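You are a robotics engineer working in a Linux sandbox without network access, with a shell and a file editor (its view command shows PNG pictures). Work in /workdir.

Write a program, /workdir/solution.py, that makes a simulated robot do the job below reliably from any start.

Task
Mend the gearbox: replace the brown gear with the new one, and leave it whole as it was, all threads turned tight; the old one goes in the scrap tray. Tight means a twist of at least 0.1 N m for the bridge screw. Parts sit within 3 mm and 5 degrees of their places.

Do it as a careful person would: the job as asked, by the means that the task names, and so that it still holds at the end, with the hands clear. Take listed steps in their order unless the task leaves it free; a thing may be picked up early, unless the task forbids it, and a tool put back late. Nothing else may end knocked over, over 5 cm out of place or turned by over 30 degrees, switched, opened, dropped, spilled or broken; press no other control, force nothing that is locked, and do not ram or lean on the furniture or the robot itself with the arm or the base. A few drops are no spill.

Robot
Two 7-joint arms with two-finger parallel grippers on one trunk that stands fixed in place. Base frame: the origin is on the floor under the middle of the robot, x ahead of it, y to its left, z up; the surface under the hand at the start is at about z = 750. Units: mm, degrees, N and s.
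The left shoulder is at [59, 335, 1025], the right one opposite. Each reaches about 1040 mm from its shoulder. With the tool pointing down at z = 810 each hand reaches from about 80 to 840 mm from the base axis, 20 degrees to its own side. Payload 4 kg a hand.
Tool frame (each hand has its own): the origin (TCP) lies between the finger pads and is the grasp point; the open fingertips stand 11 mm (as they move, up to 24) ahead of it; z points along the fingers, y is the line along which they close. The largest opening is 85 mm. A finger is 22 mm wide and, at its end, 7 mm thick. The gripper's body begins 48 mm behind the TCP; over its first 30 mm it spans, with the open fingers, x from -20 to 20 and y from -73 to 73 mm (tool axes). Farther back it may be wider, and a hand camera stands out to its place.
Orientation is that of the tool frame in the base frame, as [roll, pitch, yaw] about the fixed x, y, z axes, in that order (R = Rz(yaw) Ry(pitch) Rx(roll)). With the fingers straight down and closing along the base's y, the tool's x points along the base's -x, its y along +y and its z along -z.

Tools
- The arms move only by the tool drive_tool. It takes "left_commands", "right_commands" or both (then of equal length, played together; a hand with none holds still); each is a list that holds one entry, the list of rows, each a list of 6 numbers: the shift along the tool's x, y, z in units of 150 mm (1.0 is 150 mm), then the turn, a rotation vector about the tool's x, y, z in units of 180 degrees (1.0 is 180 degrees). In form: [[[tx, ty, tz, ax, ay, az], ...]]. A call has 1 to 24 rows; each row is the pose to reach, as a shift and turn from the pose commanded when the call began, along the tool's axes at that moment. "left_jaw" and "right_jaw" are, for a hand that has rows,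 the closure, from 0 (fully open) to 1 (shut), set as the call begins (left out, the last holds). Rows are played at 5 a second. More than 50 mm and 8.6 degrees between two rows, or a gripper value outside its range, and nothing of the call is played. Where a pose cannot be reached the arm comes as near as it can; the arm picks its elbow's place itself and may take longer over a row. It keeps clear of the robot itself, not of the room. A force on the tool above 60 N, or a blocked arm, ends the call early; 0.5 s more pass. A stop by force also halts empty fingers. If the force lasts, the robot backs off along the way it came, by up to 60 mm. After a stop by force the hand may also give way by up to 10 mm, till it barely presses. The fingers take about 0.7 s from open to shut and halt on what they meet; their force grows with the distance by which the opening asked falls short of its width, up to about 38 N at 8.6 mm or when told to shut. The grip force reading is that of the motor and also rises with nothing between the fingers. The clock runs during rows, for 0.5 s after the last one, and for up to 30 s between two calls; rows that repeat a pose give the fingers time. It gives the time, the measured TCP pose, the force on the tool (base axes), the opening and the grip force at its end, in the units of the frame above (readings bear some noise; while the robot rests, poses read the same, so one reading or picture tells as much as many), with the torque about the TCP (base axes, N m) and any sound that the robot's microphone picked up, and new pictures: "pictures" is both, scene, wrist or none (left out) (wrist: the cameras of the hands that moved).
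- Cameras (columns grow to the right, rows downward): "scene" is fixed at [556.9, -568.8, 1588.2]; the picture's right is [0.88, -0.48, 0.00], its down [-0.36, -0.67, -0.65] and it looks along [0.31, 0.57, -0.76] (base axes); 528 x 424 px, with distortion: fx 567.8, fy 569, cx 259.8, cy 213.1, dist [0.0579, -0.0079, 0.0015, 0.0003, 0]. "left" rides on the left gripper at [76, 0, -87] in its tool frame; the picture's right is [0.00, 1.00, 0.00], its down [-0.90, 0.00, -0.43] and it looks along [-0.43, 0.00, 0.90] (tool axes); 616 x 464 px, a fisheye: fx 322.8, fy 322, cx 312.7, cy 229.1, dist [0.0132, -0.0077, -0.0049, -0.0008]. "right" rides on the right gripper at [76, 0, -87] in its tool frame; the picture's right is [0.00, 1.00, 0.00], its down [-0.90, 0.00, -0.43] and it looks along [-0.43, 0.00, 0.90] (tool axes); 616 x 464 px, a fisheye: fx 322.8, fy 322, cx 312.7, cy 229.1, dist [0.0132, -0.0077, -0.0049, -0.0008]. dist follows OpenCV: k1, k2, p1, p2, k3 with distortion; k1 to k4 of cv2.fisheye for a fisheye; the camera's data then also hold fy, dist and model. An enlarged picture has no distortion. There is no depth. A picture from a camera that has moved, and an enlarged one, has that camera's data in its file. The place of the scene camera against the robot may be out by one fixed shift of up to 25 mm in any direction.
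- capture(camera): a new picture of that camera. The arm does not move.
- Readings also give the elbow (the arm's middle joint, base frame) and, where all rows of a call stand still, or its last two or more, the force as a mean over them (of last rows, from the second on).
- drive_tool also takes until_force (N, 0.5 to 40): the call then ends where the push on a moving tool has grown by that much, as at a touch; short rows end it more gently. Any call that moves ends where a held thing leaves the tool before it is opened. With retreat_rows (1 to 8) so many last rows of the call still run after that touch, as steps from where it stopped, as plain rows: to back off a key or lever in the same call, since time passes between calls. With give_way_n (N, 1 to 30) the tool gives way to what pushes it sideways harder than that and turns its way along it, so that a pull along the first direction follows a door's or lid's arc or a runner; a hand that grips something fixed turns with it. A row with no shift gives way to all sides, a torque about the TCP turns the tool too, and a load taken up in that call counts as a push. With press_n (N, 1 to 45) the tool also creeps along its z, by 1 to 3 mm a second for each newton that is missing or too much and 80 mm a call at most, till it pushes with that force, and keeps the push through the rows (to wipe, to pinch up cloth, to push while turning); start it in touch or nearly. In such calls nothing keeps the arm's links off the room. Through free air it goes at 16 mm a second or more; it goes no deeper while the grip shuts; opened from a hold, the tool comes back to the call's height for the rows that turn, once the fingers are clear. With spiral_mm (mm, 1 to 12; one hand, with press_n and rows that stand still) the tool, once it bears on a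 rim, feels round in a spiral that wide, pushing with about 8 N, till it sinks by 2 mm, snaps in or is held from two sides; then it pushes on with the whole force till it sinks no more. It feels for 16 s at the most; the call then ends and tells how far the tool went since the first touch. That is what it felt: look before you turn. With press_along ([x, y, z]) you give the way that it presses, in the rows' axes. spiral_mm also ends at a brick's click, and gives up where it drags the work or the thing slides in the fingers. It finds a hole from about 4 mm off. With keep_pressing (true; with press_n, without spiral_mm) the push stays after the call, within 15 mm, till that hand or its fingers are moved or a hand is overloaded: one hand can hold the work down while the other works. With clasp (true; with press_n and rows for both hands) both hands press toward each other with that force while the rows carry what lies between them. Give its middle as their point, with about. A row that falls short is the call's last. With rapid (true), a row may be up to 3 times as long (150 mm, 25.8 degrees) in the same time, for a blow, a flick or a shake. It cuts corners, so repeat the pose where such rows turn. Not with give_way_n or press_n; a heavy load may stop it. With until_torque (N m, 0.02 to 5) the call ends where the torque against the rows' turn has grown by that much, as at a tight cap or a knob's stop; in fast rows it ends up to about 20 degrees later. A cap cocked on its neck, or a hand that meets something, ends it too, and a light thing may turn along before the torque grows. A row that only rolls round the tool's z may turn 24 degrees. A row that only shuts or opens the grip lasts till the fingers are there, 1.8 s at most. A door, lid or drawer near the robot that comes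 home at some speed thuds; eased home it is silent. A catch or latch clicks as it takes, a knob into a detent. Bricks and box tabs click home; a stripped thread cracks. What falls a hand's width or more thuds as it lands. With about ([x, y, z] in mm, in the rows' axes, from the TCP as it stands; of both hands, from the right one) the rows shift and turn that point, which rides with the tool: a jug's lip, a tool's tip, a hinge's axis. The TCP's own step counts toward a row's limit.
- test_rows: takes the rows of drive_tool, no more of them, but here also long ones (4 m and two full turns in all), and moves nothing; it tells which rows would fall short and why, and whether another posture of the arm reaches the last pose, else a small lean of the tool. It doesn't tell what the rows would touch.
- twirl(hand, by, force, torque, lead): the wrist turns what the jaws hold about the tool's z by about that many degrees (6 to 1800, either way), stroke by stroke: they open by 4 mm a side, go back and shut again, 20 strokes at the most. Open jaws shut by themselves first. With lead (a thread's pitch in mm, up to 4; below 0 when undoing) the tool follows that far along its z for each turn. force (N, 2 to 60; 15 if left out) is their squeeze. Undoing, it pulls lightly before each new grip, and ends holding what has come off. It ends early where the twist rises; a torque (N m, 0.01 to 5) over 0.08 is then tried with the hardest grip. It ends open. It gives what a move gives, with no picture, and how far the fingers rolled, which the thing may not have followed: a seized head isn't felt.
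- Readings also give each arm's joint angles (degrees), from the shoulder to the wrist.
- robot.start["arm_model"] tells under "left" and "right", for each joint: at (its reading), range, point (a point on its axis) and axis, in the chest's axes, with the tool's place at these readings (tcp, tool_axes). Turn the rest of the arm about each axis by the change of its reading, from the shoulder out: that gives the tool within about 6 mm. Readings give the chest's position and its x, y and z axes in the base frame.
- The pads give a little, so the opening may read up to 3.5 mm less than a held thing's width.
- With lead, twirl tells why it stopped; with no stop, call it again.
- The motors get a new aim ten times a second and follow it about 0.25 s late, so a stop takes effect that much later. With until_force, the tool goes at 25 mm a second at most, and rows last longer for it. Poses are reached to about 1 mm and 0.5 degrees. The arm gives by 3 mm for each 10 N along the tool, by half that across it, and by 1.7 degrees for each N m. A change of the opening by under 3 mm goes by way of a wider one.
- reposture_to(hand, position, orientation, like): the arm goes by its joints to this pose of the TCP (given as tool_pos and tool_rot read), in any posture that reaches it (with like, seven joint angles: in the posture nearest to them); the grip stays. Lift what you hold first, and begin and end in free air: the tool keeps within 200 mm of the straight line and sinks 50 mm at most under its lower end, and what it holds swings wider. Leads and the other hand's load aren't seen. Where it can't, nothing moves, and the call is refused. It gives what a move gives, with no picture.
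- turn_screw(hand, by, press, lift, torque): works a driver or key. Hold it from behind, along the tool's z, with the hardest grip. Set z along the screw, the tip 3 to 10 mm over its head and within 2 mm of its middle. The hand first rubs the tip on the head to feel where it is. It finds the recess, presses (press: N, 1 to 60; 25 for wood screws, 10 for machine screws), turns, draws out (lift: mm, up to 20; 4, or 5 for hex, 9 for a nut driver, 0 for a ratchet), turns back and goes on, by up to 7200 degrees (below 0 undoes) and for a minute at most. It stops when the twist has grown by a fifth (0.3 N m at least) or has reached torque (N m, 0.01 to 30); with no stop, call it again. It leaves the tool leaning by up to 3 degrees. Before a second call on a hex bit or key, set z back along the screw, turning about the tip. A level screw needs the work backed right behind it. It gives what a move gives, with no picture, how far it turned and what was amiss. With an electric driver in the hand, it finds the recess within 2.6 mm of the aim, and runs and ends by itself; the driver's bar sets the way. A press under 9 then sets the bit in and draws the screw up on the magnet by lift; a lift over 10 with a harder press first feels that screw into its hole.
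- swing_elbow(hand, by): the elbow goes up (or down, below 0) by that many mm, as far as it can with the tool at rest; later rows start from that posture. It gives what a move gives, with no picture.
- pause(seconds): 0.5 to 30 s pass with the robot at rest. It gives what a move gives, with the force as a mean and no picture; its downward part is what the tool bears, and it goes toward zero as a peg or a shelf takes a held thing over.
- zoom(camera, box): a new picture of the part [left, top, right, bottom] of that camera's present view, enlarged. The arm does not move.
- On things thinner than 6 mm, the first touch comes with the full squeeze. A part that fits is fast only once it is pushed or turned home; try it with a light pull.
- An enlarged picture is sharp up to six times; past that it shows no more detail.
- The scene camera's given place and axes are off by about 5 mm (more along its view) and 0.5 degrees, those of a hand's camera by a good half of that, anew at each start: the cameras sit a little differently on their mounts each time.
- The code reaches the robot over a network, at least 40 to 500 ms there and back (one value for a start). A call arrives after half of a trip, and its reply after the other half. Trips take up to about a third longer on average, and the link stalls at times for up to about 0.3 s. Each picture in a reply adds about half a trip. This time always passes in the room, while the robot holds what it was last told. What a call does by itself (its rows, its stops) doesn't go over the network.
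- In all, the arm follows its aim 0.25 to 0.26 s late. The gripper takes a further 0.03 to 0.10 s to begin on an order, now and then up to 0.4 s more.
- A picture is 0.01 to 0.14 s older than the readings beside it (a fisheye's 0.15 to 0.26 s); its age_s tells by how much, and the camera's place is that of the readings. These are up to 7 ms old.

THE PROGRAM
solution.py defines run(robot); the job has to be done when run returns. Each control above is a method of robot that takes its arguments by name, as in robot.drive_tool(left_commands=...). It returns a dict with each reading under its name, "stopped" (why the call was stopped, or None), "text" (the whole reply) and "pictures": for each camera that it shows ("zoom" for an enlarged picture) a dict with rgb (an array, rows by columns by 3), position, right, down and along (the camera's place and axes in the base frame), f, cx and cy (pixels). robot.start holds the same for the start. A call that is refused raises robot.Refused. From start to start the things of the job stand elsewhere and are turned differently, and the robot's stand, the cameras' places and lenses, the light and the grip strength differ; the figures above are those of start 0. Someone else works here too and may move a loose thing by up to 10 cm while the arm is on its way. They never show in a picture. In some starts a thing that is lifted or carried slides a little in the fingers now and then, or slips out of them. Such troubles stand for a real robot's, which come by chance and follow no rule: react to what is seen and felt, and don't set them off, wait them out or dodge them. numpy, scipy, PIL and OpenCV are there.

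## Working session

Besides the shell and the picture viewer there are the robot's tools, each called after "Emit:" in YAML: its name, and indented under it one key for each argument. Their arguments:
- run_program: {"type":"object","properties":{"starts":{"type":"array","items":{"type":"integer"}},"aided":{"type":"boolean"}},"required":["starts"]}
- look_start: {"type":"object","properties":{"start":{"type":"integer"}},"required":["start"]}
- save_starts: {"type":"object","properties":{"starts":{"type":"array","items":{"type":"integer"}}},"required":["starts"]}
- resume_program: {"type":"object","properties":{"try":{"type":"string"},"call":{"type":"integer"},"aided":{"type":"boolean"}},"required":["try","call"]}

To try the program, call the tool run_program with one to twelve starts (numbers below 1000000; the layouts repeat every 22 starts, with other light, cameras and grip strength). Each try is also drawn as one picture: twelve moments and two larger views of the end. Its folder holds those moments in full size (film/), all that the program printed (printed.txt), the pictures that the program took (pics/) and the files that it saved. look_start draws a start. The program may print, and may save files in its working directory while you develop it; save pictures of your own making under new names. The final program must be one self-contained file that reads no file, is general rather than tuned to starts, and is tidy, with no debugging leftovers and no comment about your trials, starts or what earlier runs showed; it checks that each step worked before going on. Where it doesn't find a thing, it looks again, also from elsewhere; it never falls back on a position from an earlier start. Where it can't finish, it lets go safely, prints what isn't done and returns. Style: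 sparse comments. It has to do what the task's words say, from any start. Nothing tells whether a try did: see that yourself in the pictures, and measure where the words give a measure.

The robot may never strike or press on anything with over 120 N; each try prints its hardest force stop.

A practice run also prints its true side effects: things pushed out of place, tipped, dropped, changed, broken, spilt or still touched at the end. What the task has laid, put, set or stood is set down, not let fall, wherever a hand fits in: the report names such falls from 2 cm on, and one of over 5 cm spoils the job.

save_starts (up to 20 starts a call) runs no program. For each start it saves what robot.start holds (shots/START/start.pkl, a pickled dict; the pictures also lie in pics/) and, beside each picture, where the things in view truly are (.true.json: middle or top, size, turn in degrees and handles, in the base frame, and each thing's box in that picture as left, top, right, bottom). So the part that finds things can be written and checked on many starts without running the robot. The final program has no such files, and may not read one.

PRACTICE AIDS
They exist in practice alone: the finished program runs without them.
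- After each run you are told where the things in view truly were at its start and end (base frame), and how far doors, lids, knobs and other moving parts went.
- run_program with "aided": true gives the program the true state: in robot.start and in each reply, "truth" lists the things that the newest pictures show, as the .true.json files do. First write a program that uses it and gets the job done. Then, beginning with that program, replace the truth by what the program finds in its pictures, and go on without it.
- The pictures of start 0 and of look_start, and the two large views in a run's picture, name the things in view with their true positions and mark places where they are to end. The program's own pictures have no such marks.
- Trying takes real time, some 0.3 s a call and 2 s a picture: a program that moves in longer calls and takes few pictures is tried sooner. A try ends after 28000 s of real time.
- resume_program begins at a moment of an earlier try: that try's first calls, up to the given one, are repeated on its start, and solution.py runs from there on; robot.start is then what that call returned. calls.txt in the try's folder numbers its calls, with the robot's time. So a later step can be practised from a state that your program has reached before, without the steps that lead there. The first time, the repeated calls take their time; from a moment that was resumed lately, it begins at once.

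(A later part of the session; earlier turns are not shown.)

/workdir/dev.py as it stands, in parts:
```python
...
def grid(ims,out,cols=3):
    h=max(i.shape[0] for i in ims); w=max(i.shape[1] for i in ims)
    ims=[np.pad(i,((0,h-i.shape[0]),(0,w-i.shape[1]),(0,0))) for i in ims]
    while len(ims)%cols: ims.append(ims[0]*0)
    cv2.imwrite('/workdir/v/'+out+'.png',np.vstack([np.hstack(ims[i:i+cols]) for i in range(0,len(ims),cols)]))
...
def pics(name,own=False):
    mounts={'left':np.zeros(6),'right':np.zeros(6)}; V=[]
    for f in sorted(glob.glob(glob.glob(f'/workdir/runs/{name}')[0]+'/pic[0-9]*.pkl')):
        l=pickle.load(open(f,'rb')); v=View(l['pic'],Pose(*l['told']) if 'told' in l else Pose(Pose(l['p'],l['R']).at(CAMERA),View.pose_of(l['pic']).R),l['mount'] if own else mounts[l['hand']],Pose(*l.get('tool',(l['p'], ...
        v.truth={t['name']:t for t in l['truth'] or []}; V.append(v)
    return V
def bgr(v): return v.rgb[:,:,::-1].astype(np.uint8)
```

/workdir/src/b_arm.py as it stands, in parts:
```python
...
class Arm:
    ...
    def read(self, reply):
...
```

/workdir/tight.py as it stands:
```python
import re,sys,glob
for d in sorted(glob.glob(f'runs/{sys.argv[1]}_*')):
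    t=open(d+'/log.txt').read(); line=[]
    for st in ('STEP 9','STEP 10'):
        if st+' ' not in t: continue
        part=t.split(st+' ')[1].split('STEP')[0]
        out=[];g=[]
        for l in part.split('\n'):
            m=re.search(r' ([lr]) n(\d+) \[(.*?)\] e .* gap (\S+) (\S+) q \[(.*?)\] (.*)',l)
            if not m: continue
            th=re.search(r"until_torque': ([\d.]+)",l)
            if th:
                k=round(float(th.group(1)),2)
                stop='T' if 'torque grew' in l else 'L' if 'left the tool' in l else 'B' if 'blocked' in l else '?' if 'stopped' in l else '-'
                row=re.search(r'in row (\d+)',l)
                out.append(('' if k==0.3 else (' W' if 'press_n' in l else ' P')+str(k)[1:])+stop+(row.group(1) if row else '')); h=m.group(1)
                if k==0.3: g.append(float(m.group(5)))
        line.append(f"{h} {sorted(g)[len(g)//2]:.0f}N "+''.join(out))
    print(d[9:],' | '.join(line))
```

Emit:
run_program:
  starts: [101,111,112,113,114,115,116,117,118,119,120,121]

```text
start 101: the program ran to its end; ended at 876 s after 331 calls; force stops 0; side effects: none; picture: runs/032_start101/film.png
truly, at the start (base frame, mm): new gear middle [749.0, -319.0, 769.0], turned -136.0 degrees; blue output gear middle [646.0, -156.0, 832.0], turned 3.0 degrees; red bearing bridge middle [646.0, -122.0, 852.0], turned -90.0 degrees; bridge screw middle [646.0, -50.0, 844.0], turned -90.0 degrees; bridge screw middle [646.0, -194.0, 844.0], turned -90.0 degrees; brown gear middle [646.0, -118.0, 827.0], turned 84.0 degrees; drive scrap top [640.0, 142.0, 762.0], turned -90.0 degrees; yellow cross screwdriver middle [572.0, -310.0, 773.0], turned -90.0 degrees; scrap tray middle [640.0, 142.0, 770.0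], turned -90.0 degrees; gearbox frame middle [646.0, -122.0, 803.0], turned -90.0 degrees; repair board middle [620.0, -120.0, 759.0], turned -90.0 degrees
truly, at the end (base frame, mm): new gear middle [647.0, -117.0, 827.0], turned -71.0 degrees; blue output gear middle [647.0, -155.0, 832.0], turned -10.0 degrees; red bearing bridge middle [647.0, -121.0, 852.0], turned -90.0 degrees; bridge screw middle [647.0, -49.0, 844.0], turned -76.0 degrees; bridge screw middle [647.0, -193.0, 844.0], turned 172.0 degrees; brown gear middle [640.0, 141.0, 777.0], turned 120.0 degrees; drive scrap top [641.0, 142.0, 762.0], turned -90.0 degrees; yellow cross screwdriver middle [573.0, -310.0, 773.0], turned -90.0 degrees; tight bore of the green idler wheel middle [800.0, -360.0, 758.0], slid to 0.0 (shut 0.0, open 5.0); green idler wheel middle [800.0, -360.0, 756.0], turned -90.0 degrees; scrap tray middle [641.0, 142.0, 770.0], turned -90.0 degrees; ball bearing middle [785.0, -300.0, 753.0], turned -90.0 degrees; short printed finger link middle [825.0, 405.0, 754.0], turned -114.0 degrees; gearbox frame middle [647.0, -121.0, 803.0], turned -90.0 degrees; repair board middle [621.0, -120.0, 759.0], turned -90.0 degrees; thumb nut middle [800.0, 260.0, 764.0], turned -63.0 degrees
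truly, parts that move: tight bore of the green idler wheel slides from 0 (shut) to 5 (open) mm: 0 at the start, 0 to 0 on the way, 0 at the end; parts scale tare button slides from 0 (shut) to 2 (open) mm: -0 at the start, -0 to -0 on the way, -0 at the end
0: 34s; 1: 116s; 2: 128s; 3: 41s; 4: 29s; 5: 30s; 6: 48s; 7: 45s; 8: 32s; Could not tighten the first screw: the fingers did not come down beside the screw
9: 192s; 10: 150s; 11: 4s; The gearbox is mended.

start 111: the program ran to its end; ended at 760 s after 292 calls; force stops 0; side effects: none; picture: runs/032_start111/film.png
truly, at the start (base frame, mm): new gear middle [735.0, -248.0, 770.0], turned 31.0 degrees; blue output gear middle [646.0, -56.0, 832.0], turned 3.0 degrees; red bearing bridge middle [646.0, -22.0, 852.0], turned -90.0 degrees; bridge screw middle [646.0, 50.0, 844.0], turned -90.0 degrees; bridge screw middle [646.0, -94.0, 844.0], turned -90.0 degrees; brown gear middle [646.0, -18.0, 827.0], turned 84.0 degrees; drive scrap top [640.0, 242.0, 762.0], turned -90.0 degrees; yellow cross screwdriver middle [572.0, -210.0, 773.0], turned -90.0 degrees; gearbox frame middle [646.0, -22.0, 803.0], turned -90.0 degrees; scrap tray middle [640.0, 242.0, 770.0], turned -90.0 degrees; repair board middle [620.0, -20.0, 759.0], turned -90.0 degrees
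truly, at the end (base frame, mm): new gear middle [646.0, -17.0, 827.0], turned 70.0 degrees; blue output gear middle [646.0, -55.0, 832.0], turned 10.0 degrees; red bearing bridge middle [646.0, -21.0, 852.0], turned -90.0 degrees; bridge screw middle [646.0, 50.0, 844.0], turned -73.0 degrees; bridge screw middle [646.0, -94.0, 844.0], turned -86.0 degrees; brown gear middle [640.0, 240.0, 777.0], turned 130.0 degrees; drive scrap top [640.0, 242.0, 762.0], turned -90.0 degrees; yellow cross screwdriver middle [572.0, -210.0, 773.0], turned -90.0 degrees; scrap tray middle [640.0, 242.0, 770.0], turned -90.0 degrees; clamp plate middle [800.0, 360.0, 762.0], turned -63.0 degrees; short printed finger link middle [825.0, 505.0, 754.0], turned -114.0 degrees
truly, parts that move: parts scale tare button slides from 0 (shut) to 2 (open) mm: -0 at the start, -0 to -0 on the way, -0 at the end; tight bore of the green idler wheel slides from 0 (shut) to 5 (open) mm: 0 at the start, 0 to 0 on the way, 0 at the end
0: 27s; 1: 101s; 2: 119s; 3: 27s; 4: 27s; 5: 28s; 6: 42s; 7: 44s; 8: 34s; 9: 138s; 10: 166s; 11: 2s; The gearbox is mended.

start 112: the program ran to its end; ended at 807 s after 308 calls; force stops 0; side effects: none; picture: runs/032_start112/film.png
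truly, at the start (base frame, mm): new gear middle [749.0, -130.0, 773.0], turned -104.0 degrees; blue output gear middle [696.0, 44.0, 832.0], turned 3.0 degrees; red bearing bridge middle [696.0, 78.0, 852.0], turned -90.0 degrees; bridge screw middle [696.0, 150.0, 844.0], turned -90.0 degrees; bridge screw middle [696.0, 6.0, 844.0], turned -90.0 degrees; brown gear middle [696.0, 82.0, 827.0], turned 84.0 degrees; drive scrap top [690.0, 342.0, 762.0], turned -90.0 degrees; scrap tray middle [690.0, 342.0, 770.0], turned -90.0 degrees; gearbox frame middle [696.0, 78.0, 803.0], turned -90.0 degrees; repair board middle [670.0, 80.0, 759.0], turned -90.0 degrees; yellow cross screwdriver middle [622.0, -110.0, 773.0], turned -90.0 degrees
truly, at the end (base frame, mm): new gear middle [697.0, 82.0, 827.0], turned -45.0 degrees; blue output gear middle [697.0, 44.0, 832.0], turned 7.0 degrees; red bearing bridge middle [697.0, 78.0, 852.0], turned -90.0 degrees; bridge screw middle [697.0, 149.0, 844.0], turned -75.0 degrees; bridge screw middle [697.0, 5.0, 844.0], turned -86.0 degrees; brown gear middle [692.0, 341.0, 777.0], turned 140.0 degrees; drive scrap top [691.0, 342.0, 762.0], turned -90.0 degrees; scrap tray middle [691.0, 342.0, 770.0], turned -90.0 degrees; yellow cross screwdriver middle [623.0, -110.0, 773.0], turned -90.0 degrees; thumb nut middle [850.0, 460.0, 764.0], turned -63.0 degrees
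truly, parts that move: parts scale tare button slides from 0 (shut) to 2 (open) mm: -0 at the start, -0 to -0 on the way, -0 at the end; tight bore of the green idler wheel slides from 0 (shut) to 5 (open) mm: 0 at the start, 0 to 0 on the way, 0 at the end
0: 28s; 1: 127s; 2: 105s; 3: 26s; 4: 31s; 5: 31s; 6: 46s; 7: 43s; 8: 33s; 9: 143s; 10: 188s; 11: 3s; The gearbox is mended.

start 113: the program ran to its end; ended at 902 s after 325 calls; force stops 0; side effects: none; picture: runs/032_start113/film.png
truly, at the start (base frame, mm): new gear middle [768.0, -271.0, 773.0], turned 95.0 degrees; blue output gear middle [696.0, -56.0, 832.0], turned 3.0 degrees; red bearing bridge middle [696.0, -22.0, 852.0], turned -90.0 degrees; bridge screw middle [696.0, 50.0, 844.0], turned -90.0 degrees; bridge screw middle [696.0, -94.0, 844.0], turned -90.0 degrees; brown gear middle [696.0, -18.0, 827.0], turned 84.0 degrees; drive scrap top [690.0, 242.0, 762.0], turned -90.0 degrees; scrap tray middle [690.0, 242.0, 770.0], turned -90.0 degrees; gearbox frame middle [696.0, -22.0, 803.0], turned -90.0 degrees; yellow cross screwdriver middle [622.0, -210.0, 773.0], turned -90.0 degrees; repair board middle [670.0, -20.0, 759.0], turned -90.0 degrees
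truly, at the end (base frame, mm): new gear middle [698.0, -17.0, 827.0], turned 135.0 degrees; blue output gear middle [698.0, -55.0, 832.0], turned 7.0 degrees; red bearing bridge middle [698.0, -21.0, 852.0], turned -90.0 degrees; bridge screw middle [698.0, 51.0, 844.0], turned -83.0 degrees; bridge screw middle [698.0, -93.0, 844.0], turned -85.0 degrees; brown gear middle [693.0, 243.0, 777.0], turned 130.0 degrees; drive scrap top [692.0, 243.0, 762.0], turned -90.0 degrees; yellow cross screwdriver middle [624.0, -209.0, 773.0], turned -90.0 degrees; scrap tray middle [692.0, 243.0, 770.0], turned -90.0 degrees
truly, parts that move: parts scale tare button slides from 0 (shut) to 2 (open) mm: -0 at the start, -0 to -0 on the way, -0 at the end; tight bore of the green idler wheel slides from 0 (shut) to 5 (open) mm: 0 at the start, 0 to 0 on the way, 0 at the end
0: 29s; 1: 111s; 2: 129s; 3: 29s; 4: 33s; 5: 31s; 6: 47s; 7: 48s; 8: 35s; 9: 201s; 10: 203s; 11: 3s; The gearbox is mended.

start 114: the program ran to its end; ended at 399 s after 135 calls; force stops 0; side effects: none; picture: runs/032_start114/film.png
truly, at the start (base frame, mm): new gear middle [663.0, -268.0, 773.0], turned -57.0 degrees; blue output gear middle [596.0, -106.0, 832.0], turned 3.0 degrees; red bearing bridge middle [596.0, -72.0, 852.0], turned -90.0 degrees; bridge screw middle [596.0, 0.0, 844.0], turned -90.0 degrees; bridge screw middle [596.0, -144.0, 844.0], turned -90.0 degrees; brown gear middle [596.0, -68.0, 827.0], turned 84.0 degrees; drive scrap top [590.0, 192.0, 762.0], turned -90.0 degrees; yellow cross screwdriver middle [522.0, -260.0, 773.0], turned -90.0 degrees; gearbox frame middle [596.0, -72.0, 803.0], turned -90.0 degrees; repair board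 middle [570.0, -70.0, 759.0], turned -90.0 degrees; scrap tray middle [590.0, 192.0, 770.0], turned -90.0 degrees; parts scale tare button middle [739.0, -165.0, 769.0], slid to -0.0 (shut 0.0, open 2.0)
truly, at the end (base frame, mm): new gear middle [663.0, -268.0, 773.0], turned -57.0 degrees; blue output gear middle [595.0, -106.0, 832.0], turned 3.0 degrees; red bearing bridge middle [595.0, -72.0, 852.0], turned -90.0 degrees; bridge screw middle [595.0, 0.0, 850.0], turned -62.0 degrees; bridge screw middle [595.0, -144.0, 850.0], turned -86.0 degrees; brown gear middle [595.0, -68.0, 827.0], turned 84.0 degrees; drive scrap top [590.0, 192.0, 762.0], turned -90.0 degrees; yellow cross screwdriver middle [522.0, -260.0, 773.0], turned -90.0 degrees; scrap tray middle [590.0, 192.0, 770.0], turned -90.0 degrees; thumb nut middle [750.0, 310.0, 764.0], turned -63.0 degrees; tight bore of the green idler wheel middle [750.0, -310.0, 758.0], slid to 0.0 (shut 0.0, open 5.0); short printed finger link middle [775.0, 455.0, 754.0], turned -114.0 degrees; green idler wheel middle [750.0, -310.0, 756.0], turned -90.0 degrees; clamp plate middle [750.0, 310.0, 762.0], turned -63.0 degrees; ball bearing middle [735.0, -250.0, 753.0], turned -90.0 degrees; long printed finger link middle [815.0, 485.0, 754.0], turned -38.0 degrees
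truly, parts that move: parts scale tare button slides from 0 (shut) to 2 (open) mm: -0 at the start, -0 to -0 on the way, -0 at the end; tight bore of the green idler wheel slides from 0 (shut) to 5 (open) mm: 0 at the start, 0 to 0 on the way, 0 at the end
0: 29s; 1: 121s; 2: 105s; Could not lay the bridge aside: the fingers met something above the bridge
Could not lay the bridge aside: the fingers met something above the bridge
Could not lay the bridge aside: the fingers met something above the bridge
Could not lay the bridge aside: the fingers met something above the bridge
Not done: lay the bridge aside; lay the blue gear aside; put the brown gear in the scrap tray; fit the new gear; fit the blue gear; put the bridge back; tighten the first screw; tighten the second screw; look the gearbox over

start 115: the program ran to its end; ended at 451 s after 158 calls; force stops 0; side effects: none; picture: runs/032_start115/film.png
truly, at the start (base frame, mm): new gear middle [742.0, -186.0, 773.0], turned -4.0 degrees; blue output gear middle [696.0, -6.0, 832.0], turned 3.0 degrees; red bearing bridge middle [696.0, 28.0, 852.0], turned -90.0 degrees; bridge screw middle [696.0, 100.0, 844.0], turned -90.0 degrees; bridge screw middle [696.0, -44.0, 844.0], turned -90.0 degrees; brown gear middle [696.0, 32.0, 827.0], turned 84.0 degrees; drive scrap top [690.0, 292.0, 762.0], turned -90.0 degrees; yellow cross screwdriver middle [622.0, -160.0, 773.0], turned -90.0 degrees; scrap tray middle [690.0, 292.0, 770.0], turned -90.0 degrees; gearbox frame middle [696.0, 28.0, 803.0], turned -90.0 degrees; repair board middle [670.0, 30.0, 759.0], turned -90.0 degrees; ball bearing middle [835.0, -150.0, 753.0], turned -90.0 degrees; tight bore of the green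 idler wheel middle [850.0, -210.0, 758.0], slid to 0.0 (shut 0.0, open 5.0); green idler wheel middle [850.0, -210.0, 756.0], turned -90.0 degrees
truly, at the end (base frame, mm): new gear middle [742.0, -186.0, 773.0], turned -4.0 degrees; blue output gear middle [696.0, -6.0, 832.0], turned 2.0 degrees; red bearing bridge middle [631.0, 36.0, 765.0], turned -96.0 degrees; bridge screw middle [655.0, 99.0, 766.0], turned -85.0 degrees; bridge screw middle [674.0, -74.0, 762.0], turned 61.0 degrees; brown gear middle [696.0, 32.0, 827.0], turned 84.0 degrees; drive scrap top [690.0, 292.0, 762.0], turned -90.0 degrees; scrap tray middle [690.0, 292.0, 770.0], turned -90.0 degrees; yellow cross screwdriver middle [622.0, -160.0, 773.0], turned -90.0 degrees
truly, parts that move: tight bore of the green idler wheel slides from 0 (shut) to 5 (open) mm: 0 at the start, 0 to 0 on the way, 0 at the end; parts scale tare button slides from 0 (shut) to 2 (open) mm: -0 at the start, -0 to -0 on the way, -0 at the end
0: 37s; 1: 118s; 2: 133s; Could not lay the bridge aside: the bridge slipped out of the fingers
Could not lay the bridge aside: the fingers met something above the bridge
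Could not lay the bridge aside: the fingers met something above the bridge
Could not lay the bridge aside: the fingers met something above the bridge
Not done: lay the bridge aside; lay the blue gear aside; put the brown gear in the scrap tray; fit the new gear; fit the blue gear; put the bridge back; tighten the first screw; tighten the second screw; look the gearbox over

start 116: the program ran to its end; ended at 876 s after 317 calls; force stops 0; side effects: none; picture: runs/032_start116/film.png
truly, at the start (base frame, mm): new gear middle [711.0, -251.0, 773.0], turned -68.0 degrees; blue output gear middle [646.0, -56.0, 832.0], turned 3.0 degrees; red bearing bridge middle [646.0, -22.0, 852.0], turned -90.0 degrees; bridge screw middle [646.0, 50.0, 844.0], turned -90.0 degrees; bridge screw middle [646.0, -94.0, 844.0], turned -90.0 degrees; brown gear middle [646.0, -18.0, 827.0], turned 84.0 degrees; drive scrap top [640.0, 242.0, 762.0], turned -90.0 degrees; yellow cross screwdriver middle [572.0, -210.0, 773.0], turned -90.0 degrees; gearbox frame middle [646.0, -22.0, 803.0], turned -90.0 degrees; repair board middle [620.0, -20.0, 759.0], turned -90.0 degrees; scrap tray middle [640.0, 242.0, 770.0], turned -90.0 degrees; ball bearing middle [785.0, -200.0, 753.0], turned -90.0 degrees; parts scale tare button middle [789.0, -115.0, 769.0], slid to -0.0 (shut 0.0, open 2.0); green idler wheel middle [800.0, -260.0, 756.0], turned -90.0 degrees
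truly, at the end (base frame, mm): new gear middle [646.0, -19.0, 827.0], turned -6.0 degrees; blue output gear middle [646.0, -57.0, 832.0], turned 3.0 degrees; red bearing bridge middle [647.0, -23.0, 852.0], turned -90.0 degrees; bridge screw middle [647.0, 49.0, 844.0], turned -86.0 degrees; bridge screw middle [647.0, -95.0, 844.0], turned -74.0 degrees; brown gear middle [640.0, 240.0, 777.0], turned 130.0 degrees; drive scrap top [641.0, 241.0, 762.0], turned -90.0 degrees; scrap tray middle [641.0, 241.0, 770.0], turned -90.0 degrees; yellow cross screwdriver middle [572.0, -211.0, 773.0], turned -90.0 degrees; thumb nut middle [800.0, 360.0, 764.0], turned -63.0 degrees; clamp plate middle [800.0, 360.0, 762.0], turned -63.0 degrees
truly, parts that move: parts scale tare button slides from 0 (shut) to 2 (open) mm: -0 at the start, -0 to -0 on the way, -0 at the end; tight bore of the green idler wheel slides from 0 (shut) to 5 (open) mm: 0 at the start, 0 to 0 on the way, 0 at the end
0: 30s; 1: 109s; 2: 127s; 3: 32s; 4: 32s; 5: 35s; 6: 53s; 7: 49s; Could not put the bridge back: the fingers met something above the bridge
8: 60s; 9: 161s; 10: 156s; 11: 3s; The gearbox is mended.

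start 117: the program ran to its end; ended at 809 s after 281 calls; force stops 0; side effects: none; picture: runs/032_start117/film.png
truly, at the start (base frame, mm): new gear middle [753.0, -301.0, 773.0], turned 21.0 degrees; blue output gear middle [696.0, -106.0, 832.0], turned 3.0 degrees; red bearing bridge middle [696.0, -72.0, 852.0], turned -90.0 degrees; bridge screw middle [696.0, 0.0, 844.0], turned -90.0 degrees; bridge screw middle [696.0, -144.0, 844.0], turned -90.0 degrees; brown gear middle [696.0, -68.0, 827.0], turned 84.0 degrees; drive scrap top [690.0, 192.0, 762.0], turned -90.0 degrees; yellow cross screwdriver middle [622.0, -260.0, 773.0], turned -90.0 degrees; gearbox frame middle [696.0, -72.0, 803.0], turned -90.0 degrees; repair board middle [670.0, -70.0, 759.0], turned -90.0 degrees; scrap tray middle [690.0, 192.0, 770.0], turned -90.0 degrees
truly, at the end (base frame, mm): new gear middle [695.0, -68.0, 827.0], turned 71.0 degrees; blue output gear middle [695.0, -106.0, 832.0], turned -5.0 degrees; red bearing bridge middle [695.0, -72.0, 852.0], turned -90.0 degrees; bridge screw middle [696.0, 0.0, 844.0], turned -74.0 degrees; bridge screw middle [695.0, -144.0, 844.0], turned -72.0 degrees; brown gear middle [687.0, 192.0, 777.0], turned 120.0 degrees; drive scrap top [690.0, 192.0, 762.0], turned -90.0 degrees; yellow cross screwdriver middle [621.0, -260.0, 773.0], turned -90.0 degrees; scrap tray middle [690.0, 192.0, 770.0], turned -90.0 degrees
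truly, parts that move: parts scale tare button slides from 0 (shut) to 2 (open) mm: -0 at the start, -0 to -0 on the way, -0 at the end; tight bore of the green idler wheel slides from 0 (shut) to 5 (open) mm: 0 at the start, 0 to 0 on the way, 0 at the end
0: 27s; 1: 105s; 2: 114s; 3: 44s; 4: 29s; 5: 30s; 6: 45s; 7: 47s; 8: 32s; 9: 181s; 10: 148s; 11: 3s; The gearbox is mended.

start 118: the program ran to its end; ended at 811 s after 271 calls; force stops 0; side effects: none; picture: runs/032_start118/film.png
truly, at the start (base frame, mm): new gear middle [706.0, -166.0, 773.0], turned 171.0 degrees; blue output gear middle [646.0, -6.0, 832.0], turned 3.0 degrees; red bearing bridge middle [646.0, 28.0, 852.0], turned -90.0 degrees; bridge screw middle [646.0, 100.0, 844.0], turned -90.0 degrees; bridge screw middle [646.0, -44.0, 844.0], turned -90.0 degrees; brown gear middle [646.0, 32.0, 827.0], turned 84.0 degrees; drive scrap top [640.0, 292.0, 762.0], turned -90.0 degrees; yellow cross screwdriver middle [572.0, -160.0, 773.0], turned -90.0 degrees; scrap tray middle [640.0, 292.0, 770.0], turned -90.0 degrees; gearbox frame middle [646.0, 28.0, 803.0], turned -90.0 degrees; repair board middle [620.0, 30.0, 759.0], turned -90.0 degrees; ball bearing middle [785.0, -150.0, 753.0], turned -90.0 degrees; green idler wheel middle [800.0, -210.0, 756.0], turned -90.0 degrees; parts scale tare button middle [789.0, -65.0, 769.0], slid to -0.0 (shut 0.0, open 2.0); thumb nut middle [800.0, 410.0, 764.0], turned -63.0 degrees; parts tray middle [825.0, 215.0, 760.0], turned -90.0 degrees
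truly, at the end (base frame, mm): new gear middle [645.0, 33.0, 827.0], turned -135.0 degrees; blue output gear middle [645.0, -5.0, 832.0], turned 7.0 degrees; red bearing bridge middle [645.0, 29.0, 852.0], turned -90.0 degrees; bridge screw middle [646.0, 100.0, 844.0], turned -84.0 degrees; bridge screw middle [645.0, -44.0, 844.0], turned -83.0 degrees; brown gear middle [640.0, 291.0, 777.0], turned 130.0 degrees; drive scrap top [640.0, 292.0, 762.0], turned -90.0 degrees; scrap tray middle [640.0, 292.0, 770.0], turned -90.0 degrees; yellow cross screwdriver middle [572.0, -160.0, 773.0], turned -90.0 degrees; thumb nut middle [800.0, 410.0, 764.0], turned -63.0 degrees; clamp plate middle [800.0, 410.0, 762.0], turned -63.0 degrees
truly, parts that move: parts scale tare button slides from 0 (shut) to 2 (open) mm: -0 at the start, -0 to -0 on the way, -0 at the end; tight bore of the green idler wheel slides from 0 (shut) to 5 (open) mm: 0 at the start, 0 to 0 on the way, 0 at the end
0: 30s; 1: 109s; 2: 125s; 3: 32s; 4: 32s; 5: 34s; 6: 52s; 7: 48s; 8: 33s; 9: 144s; 10: 166s; 11: 4s; The gearbox is mended.

start 119: the program ran to its end; ended at 946 s after 311 calls; force stops 0; side effects: none; picture: runs/032_start119/film.png
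truly, at the start (base frame, mm): new gear middle [791.0, -95.0, 770.0], turned 6.0 degrees; blue output gear middle [696.0, 44.0, 832.0], turned 3.0 degrees; red bearing bridge middle [696.0, 78.0, 852.0], turned -90.0 degrees; bridge screw middle [696.0, 150.0, 844.0], turned -90.0 degrees; bridge screw middle [696.0, 6.0, 844.0], turned -90.0 degrees; brown gear middle [696.0, 82.0, 827.0], turned 84.0 degrees; drive scrap top [690.0, 342.0, 762.0], turned -90.0 degrees; yellow cross screwdriver middle [622.0, -110.0, 773.0], turned -90.0 degrees; scrap tray middle [690.0, 342.0, 770.0], turned -90.0 degrees; gearbox frame middle [696.0, 78.0, 803.0], turned -90.0 degrees; repair board middle [670.0, 80.0, 759.0], turned -90.0 degrees
truly, at the end (base frame, mm): new gear middle [696.0, 82.0, 827.0], turned 45.0 degrees; blue output gear middle [696.0, 44.0, 832.0], turned 20.0 degrees; red bearing bridge middle [696.0, 78.0, 852.0], turned -90.0 degrees; bridge screw middle [697.0, 150.0, 844.0], turned -76.0 degrees; bridge screw middle [697.0, 6.0, 844.0], turned -96.0 degrees; brown gear middle [686.0, 340.0, 777.0], turned 140.0 degrees; drive scrap top [690.0, 342.0, 762.0], turned -90.0 degrees; scrap tray middle [690.0, 342.0, 770.0], turned -90.0 degrees; yellow cross screwdriver middle [622.0, -110.0, 773.0], turned -90.0 degrees
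truly, parts that move: parts scale tare button slides from 0 (shut) to 2 (open) mm: -0 at the start, -0 to -0 on the way, -0 at the end; tight bore of the green idler wheel slides from 0 (shut) to 5 (open) mm: 0 at the start, 0 to 0 on the way, 0 at the end
0: 32s; 1: 140s; 2: 115s; 3: 33s; 4: 36s; 5: 36s; 6: 59s; 7: 55s; 8: 55s; 9: 170s; 10: 207s; 11: 4s; The gearbox is mended.

start 120: the program ran to its end; ended at 831 s after 310 calls; force stops 0; side effects: none; picture: runs/032_start120/film.png
truly, at the start (base frame, mm): new gear middle [747.0, -157.0, 773.0], turned -3.0 degrees; blue output gear middle [646.0, -6.0, 832.0], turned 3.0 degrees; red bearing bridge middle [646.0, 28.0, 852.0], turned -90.0 degrees; bridge screw middle [646.0, 100.0, 844.0], turned -90.0 degrees; bridge screw middle [646.0, -44.0, 844.0], turned -90.0 degrees; brown gear middle [646.0, 32.0, 827.0], turned 84.0 degrees; drive scrap top [640.0, 292.0, 762.0], turned -90.0 degrees; yellow cross screwdriver middle [572.0, -160.0, 773.0], turned -90.0 degrees; gearbox frame middle [646.0, 28.0, 803.0], turned -90.0 degrees; repair board middle [620.0, 30.0, 759.0], turned -90.0 degrees; ball bearing middle [785.0, -150.0, 753.0], turned -90.0 degrees; tight bore of the green idler wheel middle [800.0, -210.0, 758.0], slid to 0.0 (shut 0.0, open 5.0); green idler wheel middle [800.0, -210.0, 756.0], turned -90.0 degrees; parts scale tare button middle [789.0, -65.0, 769.0], slid to -0.0 (shut 0.0, open 2.0); scrap tray middle [640.0, 292.0, 770.0], turned -90.0 degrees
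truly, at the end (base frame, mm): new gear middle [645.0, 32.0, 827.0], turned 45.0 degrees; blue output gear middle [645.0, -6.0, 832.0], turned 7.0 degrees; red bearing bridge middle [645.0, 28.0, 852.0], turned -90.0 degrees; bridge screw middle [646.0, 100.0, 844.0], turned -89.0 degrees; bridge screw middle [645.0, -44.0, 844.0], turned -149.0 degrees; brown gear middle [638.0, 292.0, 777.0], turned 131.0 degrees; drive scrap top [640.0, 292.0, 762.0], turned -90.0 degrees; scrap tray middle [640.0, 292.0, 770.0], turned -90.0 degrees; yellow cross screwdriver middle [571.0, -160.0, 773.0], turned -90.0 degrees; thumb nut middle [800.0, 410.0, 764.0], turned -63.0 degrees; clamp plate middle [800.0, 410.0, 762.0], turned -63.0 degrees
truly, parts that move: tight bore of the green idler wheel slides from 0 (shut) to 5 (open) mm: 0 at the start, 0 to 0 on the way, 0 at the end; parts scale tare button slides from 0 (shut) to 2 (open) mm: -0 at the start, -0 to -0 on the way, -0 at the end
0: 28s; 1: 105s; 2: 121s; 3: 28s; 4: 28s; 5: 30s; 6: 49s; 7: 53s; Could not put the bridge back: the bridge slipped out of the fingers
8: 57s; 9: 145s; 10: 159s; 11: 4s; The gearbox is mended.

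start 121: the program ran to its end; ended at 796 s after 320 calls; force stops 0; side effects: none; picture: runs/032_start121/film.png
truly, at the start (base frame, mm): new gear middle [694.0, -123.0, 769.0], turned -54.0 degrees; blue output gear middle [596.0, -6.0, 832.0], turned 3.0 degrees; red bearing bridge middle [596.0, 28.0, 852.0], turned -90.0 degrees; bridge screw middle [596.0, 100.0, 844.0], turned -90.0 degrees; bridge screw middle [596.0, -44.0, 844.0], turned -90.0 degrees; brown gear middle [596.0, 32.0, 827.0], turned 84.0 degrees; drive scrap top [590.0, 292.0, 762.0], turned -90.0 degrees; scrap tray middle [590.0, 292.0, 770.0], turned -90.0 degrees; gearbox frame middle [596.0, 28.0, 803.0], turned -90.0 degrees; yellow cross screwdriver middle [522.0, -160.0, 773.0], turned -90.0 degrees; repair board middle [570.0, 30.0, 759.0], turned -90.0 degrees; parts tray middle [775.0, 215.0, 760.0], turned -90.0 degrees; thumb nut middle [750.0, 410.0, 764.0], turned -63.0 degrees; clamp plate middle [750.0, 410.0, 762.0], turned -63.0 degrees
truly, at the end (base frame, mm): new gear middle [597.0, 33.0, 827.0], turned -19.0 degrees; blue output gear middle [597.0, -5.0, 832.0], turned 10.0 degrees; red bearing bridge middle [597.0, 29.0, 852.0], turned -90.0 degrees; bridge screw middle [597.0, 101.0, 844.0], turned -93.0 degrees; bridge screw middle [597.0, -43.0, 844.0], turned -90.0 degrees; brown gear middle [591.0, 291.0, 777.0], turned 130.0 degrees; drive scrap top [591.0, 293.0, 762.0], turned -90.0 degrees; scrap tray middle [591.0, 293.0, 770.0], turned -90.0 degrees; thumb nut middle [750.0, 410.0, 764.0], turned -63.0 degrees; clamp plate middle [750.0, 410.0, 762.0], turned -63.0 degrees; yellow cross screwdriver middle [523.0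, -159.0, 773.0], turned -90.0 degrees; short printed finger link middle [775.0, 555.0, 754.0], turned -114.0 degrees; toothed pulley middle [825.0, 455.0, 758.0], turned -90.0 degrees; tight bore of the green idler wheel middle [750.0, -210.0, 758.0], slid to 0.0 (shut 0.0, open 5.0); green idler wheel middle [750.0, -210.0, 756.0], turned -90.0 degrees
truly, parts that move: parts scale tare button slides from 0 (shut) to 2 (open) mm: -0 at the start, -0 to -0 on the way, -0 at the end; tight bore of the green idler wheel slides from 0 (shut) to 5 (open) mm: 0 at the start, 0 to 0 on the way, 0 at the end
0: 27s; 1: 99s; 2: 112s; 3: 26s; 4: 27s; 5: 30s; 6: 59s; 7: 50s; 8: 29s; 9: 132s; 10: 196s; 11: 4s; The gearbox is mended.
```

```bash
cd /workdir && cat > part.sh <<'P'
#!/bin/bash
# part.sh run_start step [from] [count]
awk -v s="^STEP $2 " '$0~s{f=1} f&&/^STEP/&&$0!~s{exit} f' runs/$1/log.txt | sed -E 's/ +/ /g; s/ q \[[^]]*\]//; s/ T \[[^]]*\]//' | cut -c1-210 | tail -n +${3:-1} | head -${4:-30}
P
chmod +x part.sh; ./part.sh 032_start114 3 1 14; echo; ./part.sh 032_start115 3 1 34; python tight.py 032
```

```text
STEP 3 lay the bridge aside after call 73
 #74 256.1 r n1 [ 596.5 -144.1 909.1] e [ 0.47 -0.39 -0.57] [ 0. 0. -0.1] F [ 0.6 -0.5 -0.3] gap 15.8 0.0 
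 #75 259.6 r n10 [ 480.8 -437.3 1020.2] e [0.57 1.91 0.14] [ 0. -0. -0.] F [0. 1. 0.9] gap 15.8 0.0 
 #76 266.3 l n24 [ 605.2 -134.9 937.4] e [-2.84 -0.55 -0.01] [ 0.2 0. -0.4] F [ 0.5 0.1 -0.3] gap 85.2 0.1 ['left hand out of reach, approached as far as the arm can: row 22 (row 22: joint 7 at its end (1 is at
 #77 picture 9 left
 find_rests [ 522.18 -212.37 765.99]
 #78 268.5 l n16 [ 601.2 -114. 927.2] e [-3.01 1.02 -0.56] [-0.7 -0.1 0.8] F [ 0. 0.9 -0.7] gap 60.3 0.1 ['left hand out of reach, approached as far as the arm can: row 5 (row 5: joint 7 at its end (1 is at the
 #79 picture 10 left
 fit BRIDGE [595.96 -71.86 849.14] yaw 179.87 tilt [0. 0.] moved [-0.13 0.34 0.16] 0.57 in tool [30.77 31.48 78.8 ]
 #80 270.4 l n9 [ 600.5 -113.6 927.6] e [-3.64 1.07 0.21] [-0.8 -0.5 0.7] F [-0.5 -0.4 0.2] gap 32.1 0.1 ['left hand out of reach, approached as far as the arm can: row 1 (row 1: joint 7 at its end (1 is at the
 #81 272.3 l n24 [ 599. -110. 924.] e [0. 0. 0.] [0. 0. 0.] F [-0.2 -0.6 0.6] gap 32.1 0.0 {'until_force': 4} ['left hand out of reach, approached as far as the arm can: row 4 (row 4: joint 4, 7 at its end (1 i
 #82 273.4 l n1 [ 599. -110. 924.] e [0. 0. 0.] [0. 0. 0.] F [-1. -0.1 -0.3] gap 38.7 0.0 
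 #83 274.7 l n2 [ 592. -104.1 924.5] e [ 0.18 -0.09 -0.25] [-0.1 -0. 0. ] F [ 0.2 0.2 -0.7] gap 38.7 0.1 {'until_force': 20} 
 #84 279.0 l n17 [ 482.8 440.7 1021.9] e [1.82 0.45 1.23] [-0. -0.1 -0.2] F [-1.1 -0.1 0.4] gap 38.7 0.2 

STEP 3 lay the bridge aside after call 73
 #74 290.0 l n1 [697. 100.4 908.8] e [-0.17 -0.25 -0.75] [ 0.1 -0. 0.1] F [-1.1 -0.5 -0.2] gap 16.4 0.0 
 #75 292.4 l n6 [602.1 208.8 935.4] e [ 0.05 -0.19 0.5 ] [-0.2 0.1 -0.1] F [-0.5 0.7 0.4] gap 85.2 0.0 
 #76 picture 9 left
 find_rests [620.29 150.21 765.31]
 #77 297.0 l n15 [694.3 18.6 908. ] e [-1.14 -1.65 -0.05] [ 0.2 0.1 -0. ] F [-0.2 -0.1 -0.1] gap 60.1 0.2 
 #78 picture 10 left
 fit BRIDGE [696.14 28.55 848.62] yaw -0.05 tilt [0. 0.] moved [0.29 0.11 0.31] 0.91 in tool [-27.25 -1.84 53.69]
 #79 298.7 l n1 [695.4 19.5 884.8] e [-0.57 -1.09 -0.45] [ 0.2 -0. -0.1] F [-0.2 0.1 -0.2] gap 32.5 0.1 
 #80 301.8 l n11 [695.9 21.6 862.3] e [-0.19 0.55 -0.85] [ 0.2 0.1 -0.1] F [-0.4 -0.4 1.5] gap 32.5 0.1 {'until_force': 4} 
 #81 303.6 l n3 [696.6 21.1 862. ] e [ 0.51 0.05 -1.15] [ 0.1 0.1 -0.1] F [-0.2 0.4 -0.2] gap 22.2 33.2 
 #82 307.3 l n14 [696.9 21.6 883. ] e [ 0.65 0.44 -0.12] [ 0.2 0.1 -0.1] F [-0.3 1. -1.1] gap 22.2 32.9 {'until_force': 10} 
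 #84 309.8 l n1 [696.1 21.6 909.9] e [-0.18 0.28 -0.12] [-0.1 -0.1 0. ] F [0.2 0.1 0.3] gap 8.0 0.0 
 #85 310.8 l n1 [696.3 21.5 910.7] e [ 0.02 0.18 -0.32] [-0.1 -0.1 0. ] F [-0.6 0.1 0.7] gap 8.0 0.0 {'until_force': 20} 
 #86 314.6 l n14 [ 477.8 440.4 1020.2] e [-1.78 0.32 0.16] [-0.1 -0. 0.2] F [ 0.2 -1.3 -0.3] gap 8.0 0.1 
STEP 3 lay the bridge aside after call 86
 #87 318.1 l n12 [ 632.9 27. 1014.7] e [ 0.34 -1.58 -0.85] [-0.2 0.2 0. ] F [ 0.8 0.5 -0.3] gap 85.0 0.0 
 #88 picture 11 left
 #89 320.8 l n6 [571.6 149.4 933.7] e [-1.07 0.19 0.78] [-0.1 -0.1 0. ] F [-0.7 -0.1 -0.3] gap 85.0 0.1 
 #90 picture 12 left
 #91 325.2 l n14 [633.7 38.9 909.7] e [ 0.01 0.76 -0.24] [-0.2 -0.1 0. ] F [-0.4 0.6 0.3] gap 85.0 0.1 
 #92 326.7 l n3 [633.9 38.6 896.1] e [ 0.17 0.52 -0.31] [-0.1 0. 0.2] F [-0.8 -0.1 -0.6] gap 85.0 0.0 
 #93 picture 13 left
 #94 328.2 l n1 [633.4 37.9 909.1] e [-0.27 -0.15 -0.74] [-0.1 0. 0.1] F [-0.1 -0.1 0.3] gap 85.0 0.1 
 #95 331.4 l n11 [573.1 66.4 910. ] e [ 0.22 -0.13 0. ] [-0. 0. 0.] F [-0.2 -1. -1. ] gap 85.0 0.0 
 #96 332.9 l n3 [571.6 67.1 876.4] e [-1.01 0.44 -0.95] [ 0.1 -0. -0. ] F [-0.2 -0.1 -0.3] gap 85.0 0.1 
 #97 picture 14 left
 #98 334.5 l n1 [572.5 68. 909.9] e [-0.09 1.1 -0.08] [ 0.1 -0. -0. ] F [0.2 0.2 0.3] gap 85.0 0.1 
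 #99 337.6 l n11 [631. 32.9 910.4] e [-0.02 -0.6 0.33] [0. 0.2 0.1] F [-0.7 0.1 0.3] gap 85.0 0.1 
 #100 339.1 l n3 [631.1 32.9 897.2] e [ 0.06 -0.6 0.59] [ 0. 0.1 -0.1] F [-0.1 0.6 -0.7] gap 85.0 0.0 
 #101 picture 15 left
 fit BRIDGE [631.29 35.21 773.82] yaw -6.22 tilt [ 7.14 -0.9 ] moved [-1.85 -0.1 8.51] 0.65 in tool [ 3.7 2.78 122.31]
 #102 341.1 l n1 [630.9 32.7 909.7] e [-0.11 -0.66 -0.25] [ 0. 0.1 -0.1] F [-0.9 1.3 -0.7] gap 85.0 0.0 
 #103 345.8 l n19 [630.9 26.5 910.6] e [0.66 0.65 0.6 ] [-0. -0.1 -0. ] F [ 0.2 0. -0.8] gap 60.5 0.1 Traceback (most recent call last):
  File "/workdir/tight.py", line 18, in <module>
    line.append(f"{h} {sorted(g)[len(g)//2]:.0f}N "+''.join(out))
                   ^
NameError: name 'h' is not defined. Did you mean: 'th'?
```

```bash
cd /workdir && ./part.sh 032_start120 8 1 12; grep -n -A3 "^83\|^ *83[ :.]" runs/032_start115/calls.txt | cut -c1-250 | head; echo; ./part.sh 032_start116 8 1 12; echo; ./part.sh 032_start101 9 1 14; python - <<'P'
exec(open('dev.py').read())
a=pics('032_start114'); b=pics('032_start115')
grid([bgr(a[0]),bgr(b[11]),bgr(b[12]),bgr(b[14])],'a',2)
P
```

```text
STEP 8 put the bridge back after call 187
 #188 445.0 l n13 [571.6 143. 910.1] e [0.43 1.86 0.07] [-0.2 -0.1 -0.1] F [ 0.4 -0.5 0. ] gap 60.4 0.0 
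 #189 446.5 l n4 [569.1 143.1 832.1] e [-1.48 2. 0.5 ] [-0.1 0.1 -0.1] F [ 0.3 -0.3 -0.7] gap 60.4 0.1 
 #190 picture 30 left
 fit BRIDGE [570.65 147.85 771.86] yaw -0.63 tilt [-0.1 0. ] moved [-0.43 -0.28 0.18] 0.95 in tool [-23.38 -1.77 55.8 ]
 #191 447.7 l n1 [569.6 141.4 809.3] e [-0.77 0.91 0.53] [-0.2 0.1 0. ] F [-0.3 -0.2 0. ] gap 32.5 0.1 
 #192 450.8 l n12 [571.4 140.7 786.8] e [0.66 0.37 0.14] [-0.1 0.1 0. ] F [-0.5 0.2 -0.4] gap 32.5 0.1 {'until_force': 4} 
 #193 452.5 l n3 [571.2 140.5 786.9] e [0.46 0.17 0.24] [-0.1 0.1 0. ] F [-0.2 -0.5 -0.5] gap 22.0 42.5 
 #194 455.9 l n14 [571.5 139.5 808.5] e [ 0.62 -0.67 1.48] [-0.1 -0. 0. ] F [-0.2 0.2 -0.6] gap 22.0 42.4 {'until_force': 10} 
 #196 458.4 l n1 [572.4 139.5 910.4] e [ 1.25 -0.53 0.25] [-0.1 0.1 -0. ] F [-0.1 0.2 0.2] gap 5.8 0.0 
 #197 459.3 l n1 [572.3 139.5 911.7] e [ 1.15 -0.53 0.55] [-0.1 0.1 -0. ] F [ 0. 0.3 -0.4] gap 5.8 0.0 {'until_force': 20} 
 #198 462.9 l n15 [ 479.3 440.6 1020.3] e [-0.57 0.49 0.24] [ 0. -0.2 -0.1] F [-0.5 0.1 0.5] gap 5.8 0.1 
83:83 308.5 s drive_tool
84-84 309.8 s drive_tool
85-85 310.8 s drive_tool
86-86 314.6 s drive_tool

STEP 8 put the bridge back after call 184
 #185 471.1 l n13 [572. 89. 908.8] e [ 0.11 -2.02 -0.9 ] [-0.2 -0.1 0. ] F [-0.9 0.3 -0.5] gap 60.5 0.1 
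 #186 472.7 l n4 [570.8 86.8 831.1] e [0. 0. 0.] [0. 0. 0.] F [ 0.6 -0.6 0. ] gap 60.5 0.1 
 #187 picture 29 left
 fit BRIDGE [572.04 99.61 772.29] yaw 0.09 tilt [-0. -0.] moved [0.2 0.29 0.24] 0.92 in tool [-30.64 -1.1 51.75]
 #188 474.8 l n1 [572.8 92.5 809.4] e [0.37 0.26 0.18] [-0. 0. 0.] F [-0.3 0.6 0.4] gap 32.4 0.0 
 #189 478.0 l n12 [572.3 95.6 787.9] e [0.16 2.36 0.56] [-0. 0.1 0.1] F [-0.4 -0.1 -0.4] gap 32.4 0.0 {'until_force': 4} 
 #190 479.2 l n1 [572.3 95.5 787.9] e [0.16 2.26 0.56] [-0. 0.1 0.1] F [-0.3 -0.3 0. ] gap 38.3 0.1 
 #191 485.0 l n16 [572.3 94.9 910.1] e [0.12 1.19 0.07] [ 0. -0. 0.1] F [ 0.1 -0.6 -0.2] gap 38.3 0.0 {'until_force': 20} 
 #192 488.6 l n14 [ 481.5 438. 1022. ] e [ 1.14 -1.51 1.51] [-0. 0.1 0.1] F [-0.2 0.1 1. ] gap 38.3 0.1 
STEP 8 put the bridge back after call 192
 #193 492.0 l n13 [ 583.4 -21.3 1017. ] e [0.24 0.87 0.61] [ 0.2 -0.1 -0.2] F [-0.7 0.6 0. ] gap 85.3 0.0 

STEP 9 tighten the first screw after call 217
 #218 508.0 l n13 [ 481.2 438.6 1019.6] e [ 0.98 -1.15 -0.33] [-0.2 -0.1 -0.1] F [-0.1 -0.3 0. ] gap 85.2 0.0 
 #219 511.2 r n12 [645.7 -45.9 911.8] e [0. 0. 0.] [0. 0. 0.] F [0.2 0.1 0.7] gap 85.1 0.0 
 #220 picture 32 right
 fit GEARBOX [ 646.33 -122.8 848.67] yaw -0.17 tilt [0. 0.] moved [-0.16 -0.72 0.02] 0.72 in tool [-32.38 69.82 63.21]
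 #221 512.8 r n1 [648.5 -52.1 888.3] e [ 0.98 -0.65 0.74] [ 0. 0.1 -0. ] F [ 1.1 0.7 -0.4] gap 15.7 0.1 
 #222 514.6 r n5 [647.3 -53.5 882.6] e [ 0.22 -2.34 -0.17] [ 0. 0.2 -0. ] F [-0.2 0.3 1. ] gap 15.7 0.6 {'until_force': 4} ["stopped in row 5 (right hand): the force on the tool changed by as much as was asked;
 #223 515.4 r n1 [647.1 -54.3 882.7] e [ 0.02 -3.14 -0.07] [ 0. 0.2 -0. ] F [-0.3 0.2 1.1] gap 21.5 0.0 
 #224 517.1 r n4 [648.3 -54.9 910. ] e [ 0.48 -1.47 0. ] [ 0. 0.1 -0. ] F [1. 0. 0.1] gap 21.5 0.0 {'until_force': 20} 
 #225 520.5 r n10 [ 479.7 -438.6 1020.3] e [-0.18 0.85 0.18] [-0.1 0. 0.1] F [ 0.1 0. -0.2] gap 21.5 0.1 
STEP 9 tighten the first screw after call 225
 #226 524.3 r n12 [647.7 -53.3 915.9] e [0. 0. 0.] [0. 0. 0.] F [-1. 0.1 1. ] gap 84.8 0.1 
 #227 picture 33 right
 fit GEARBOX [ 646.38 -121.93 848.69] yaw -0.10 tilt [0. 0.] moved [0.05 0.87 0.02] 0.71 in tool [-30.35 61.49 66.96]
```

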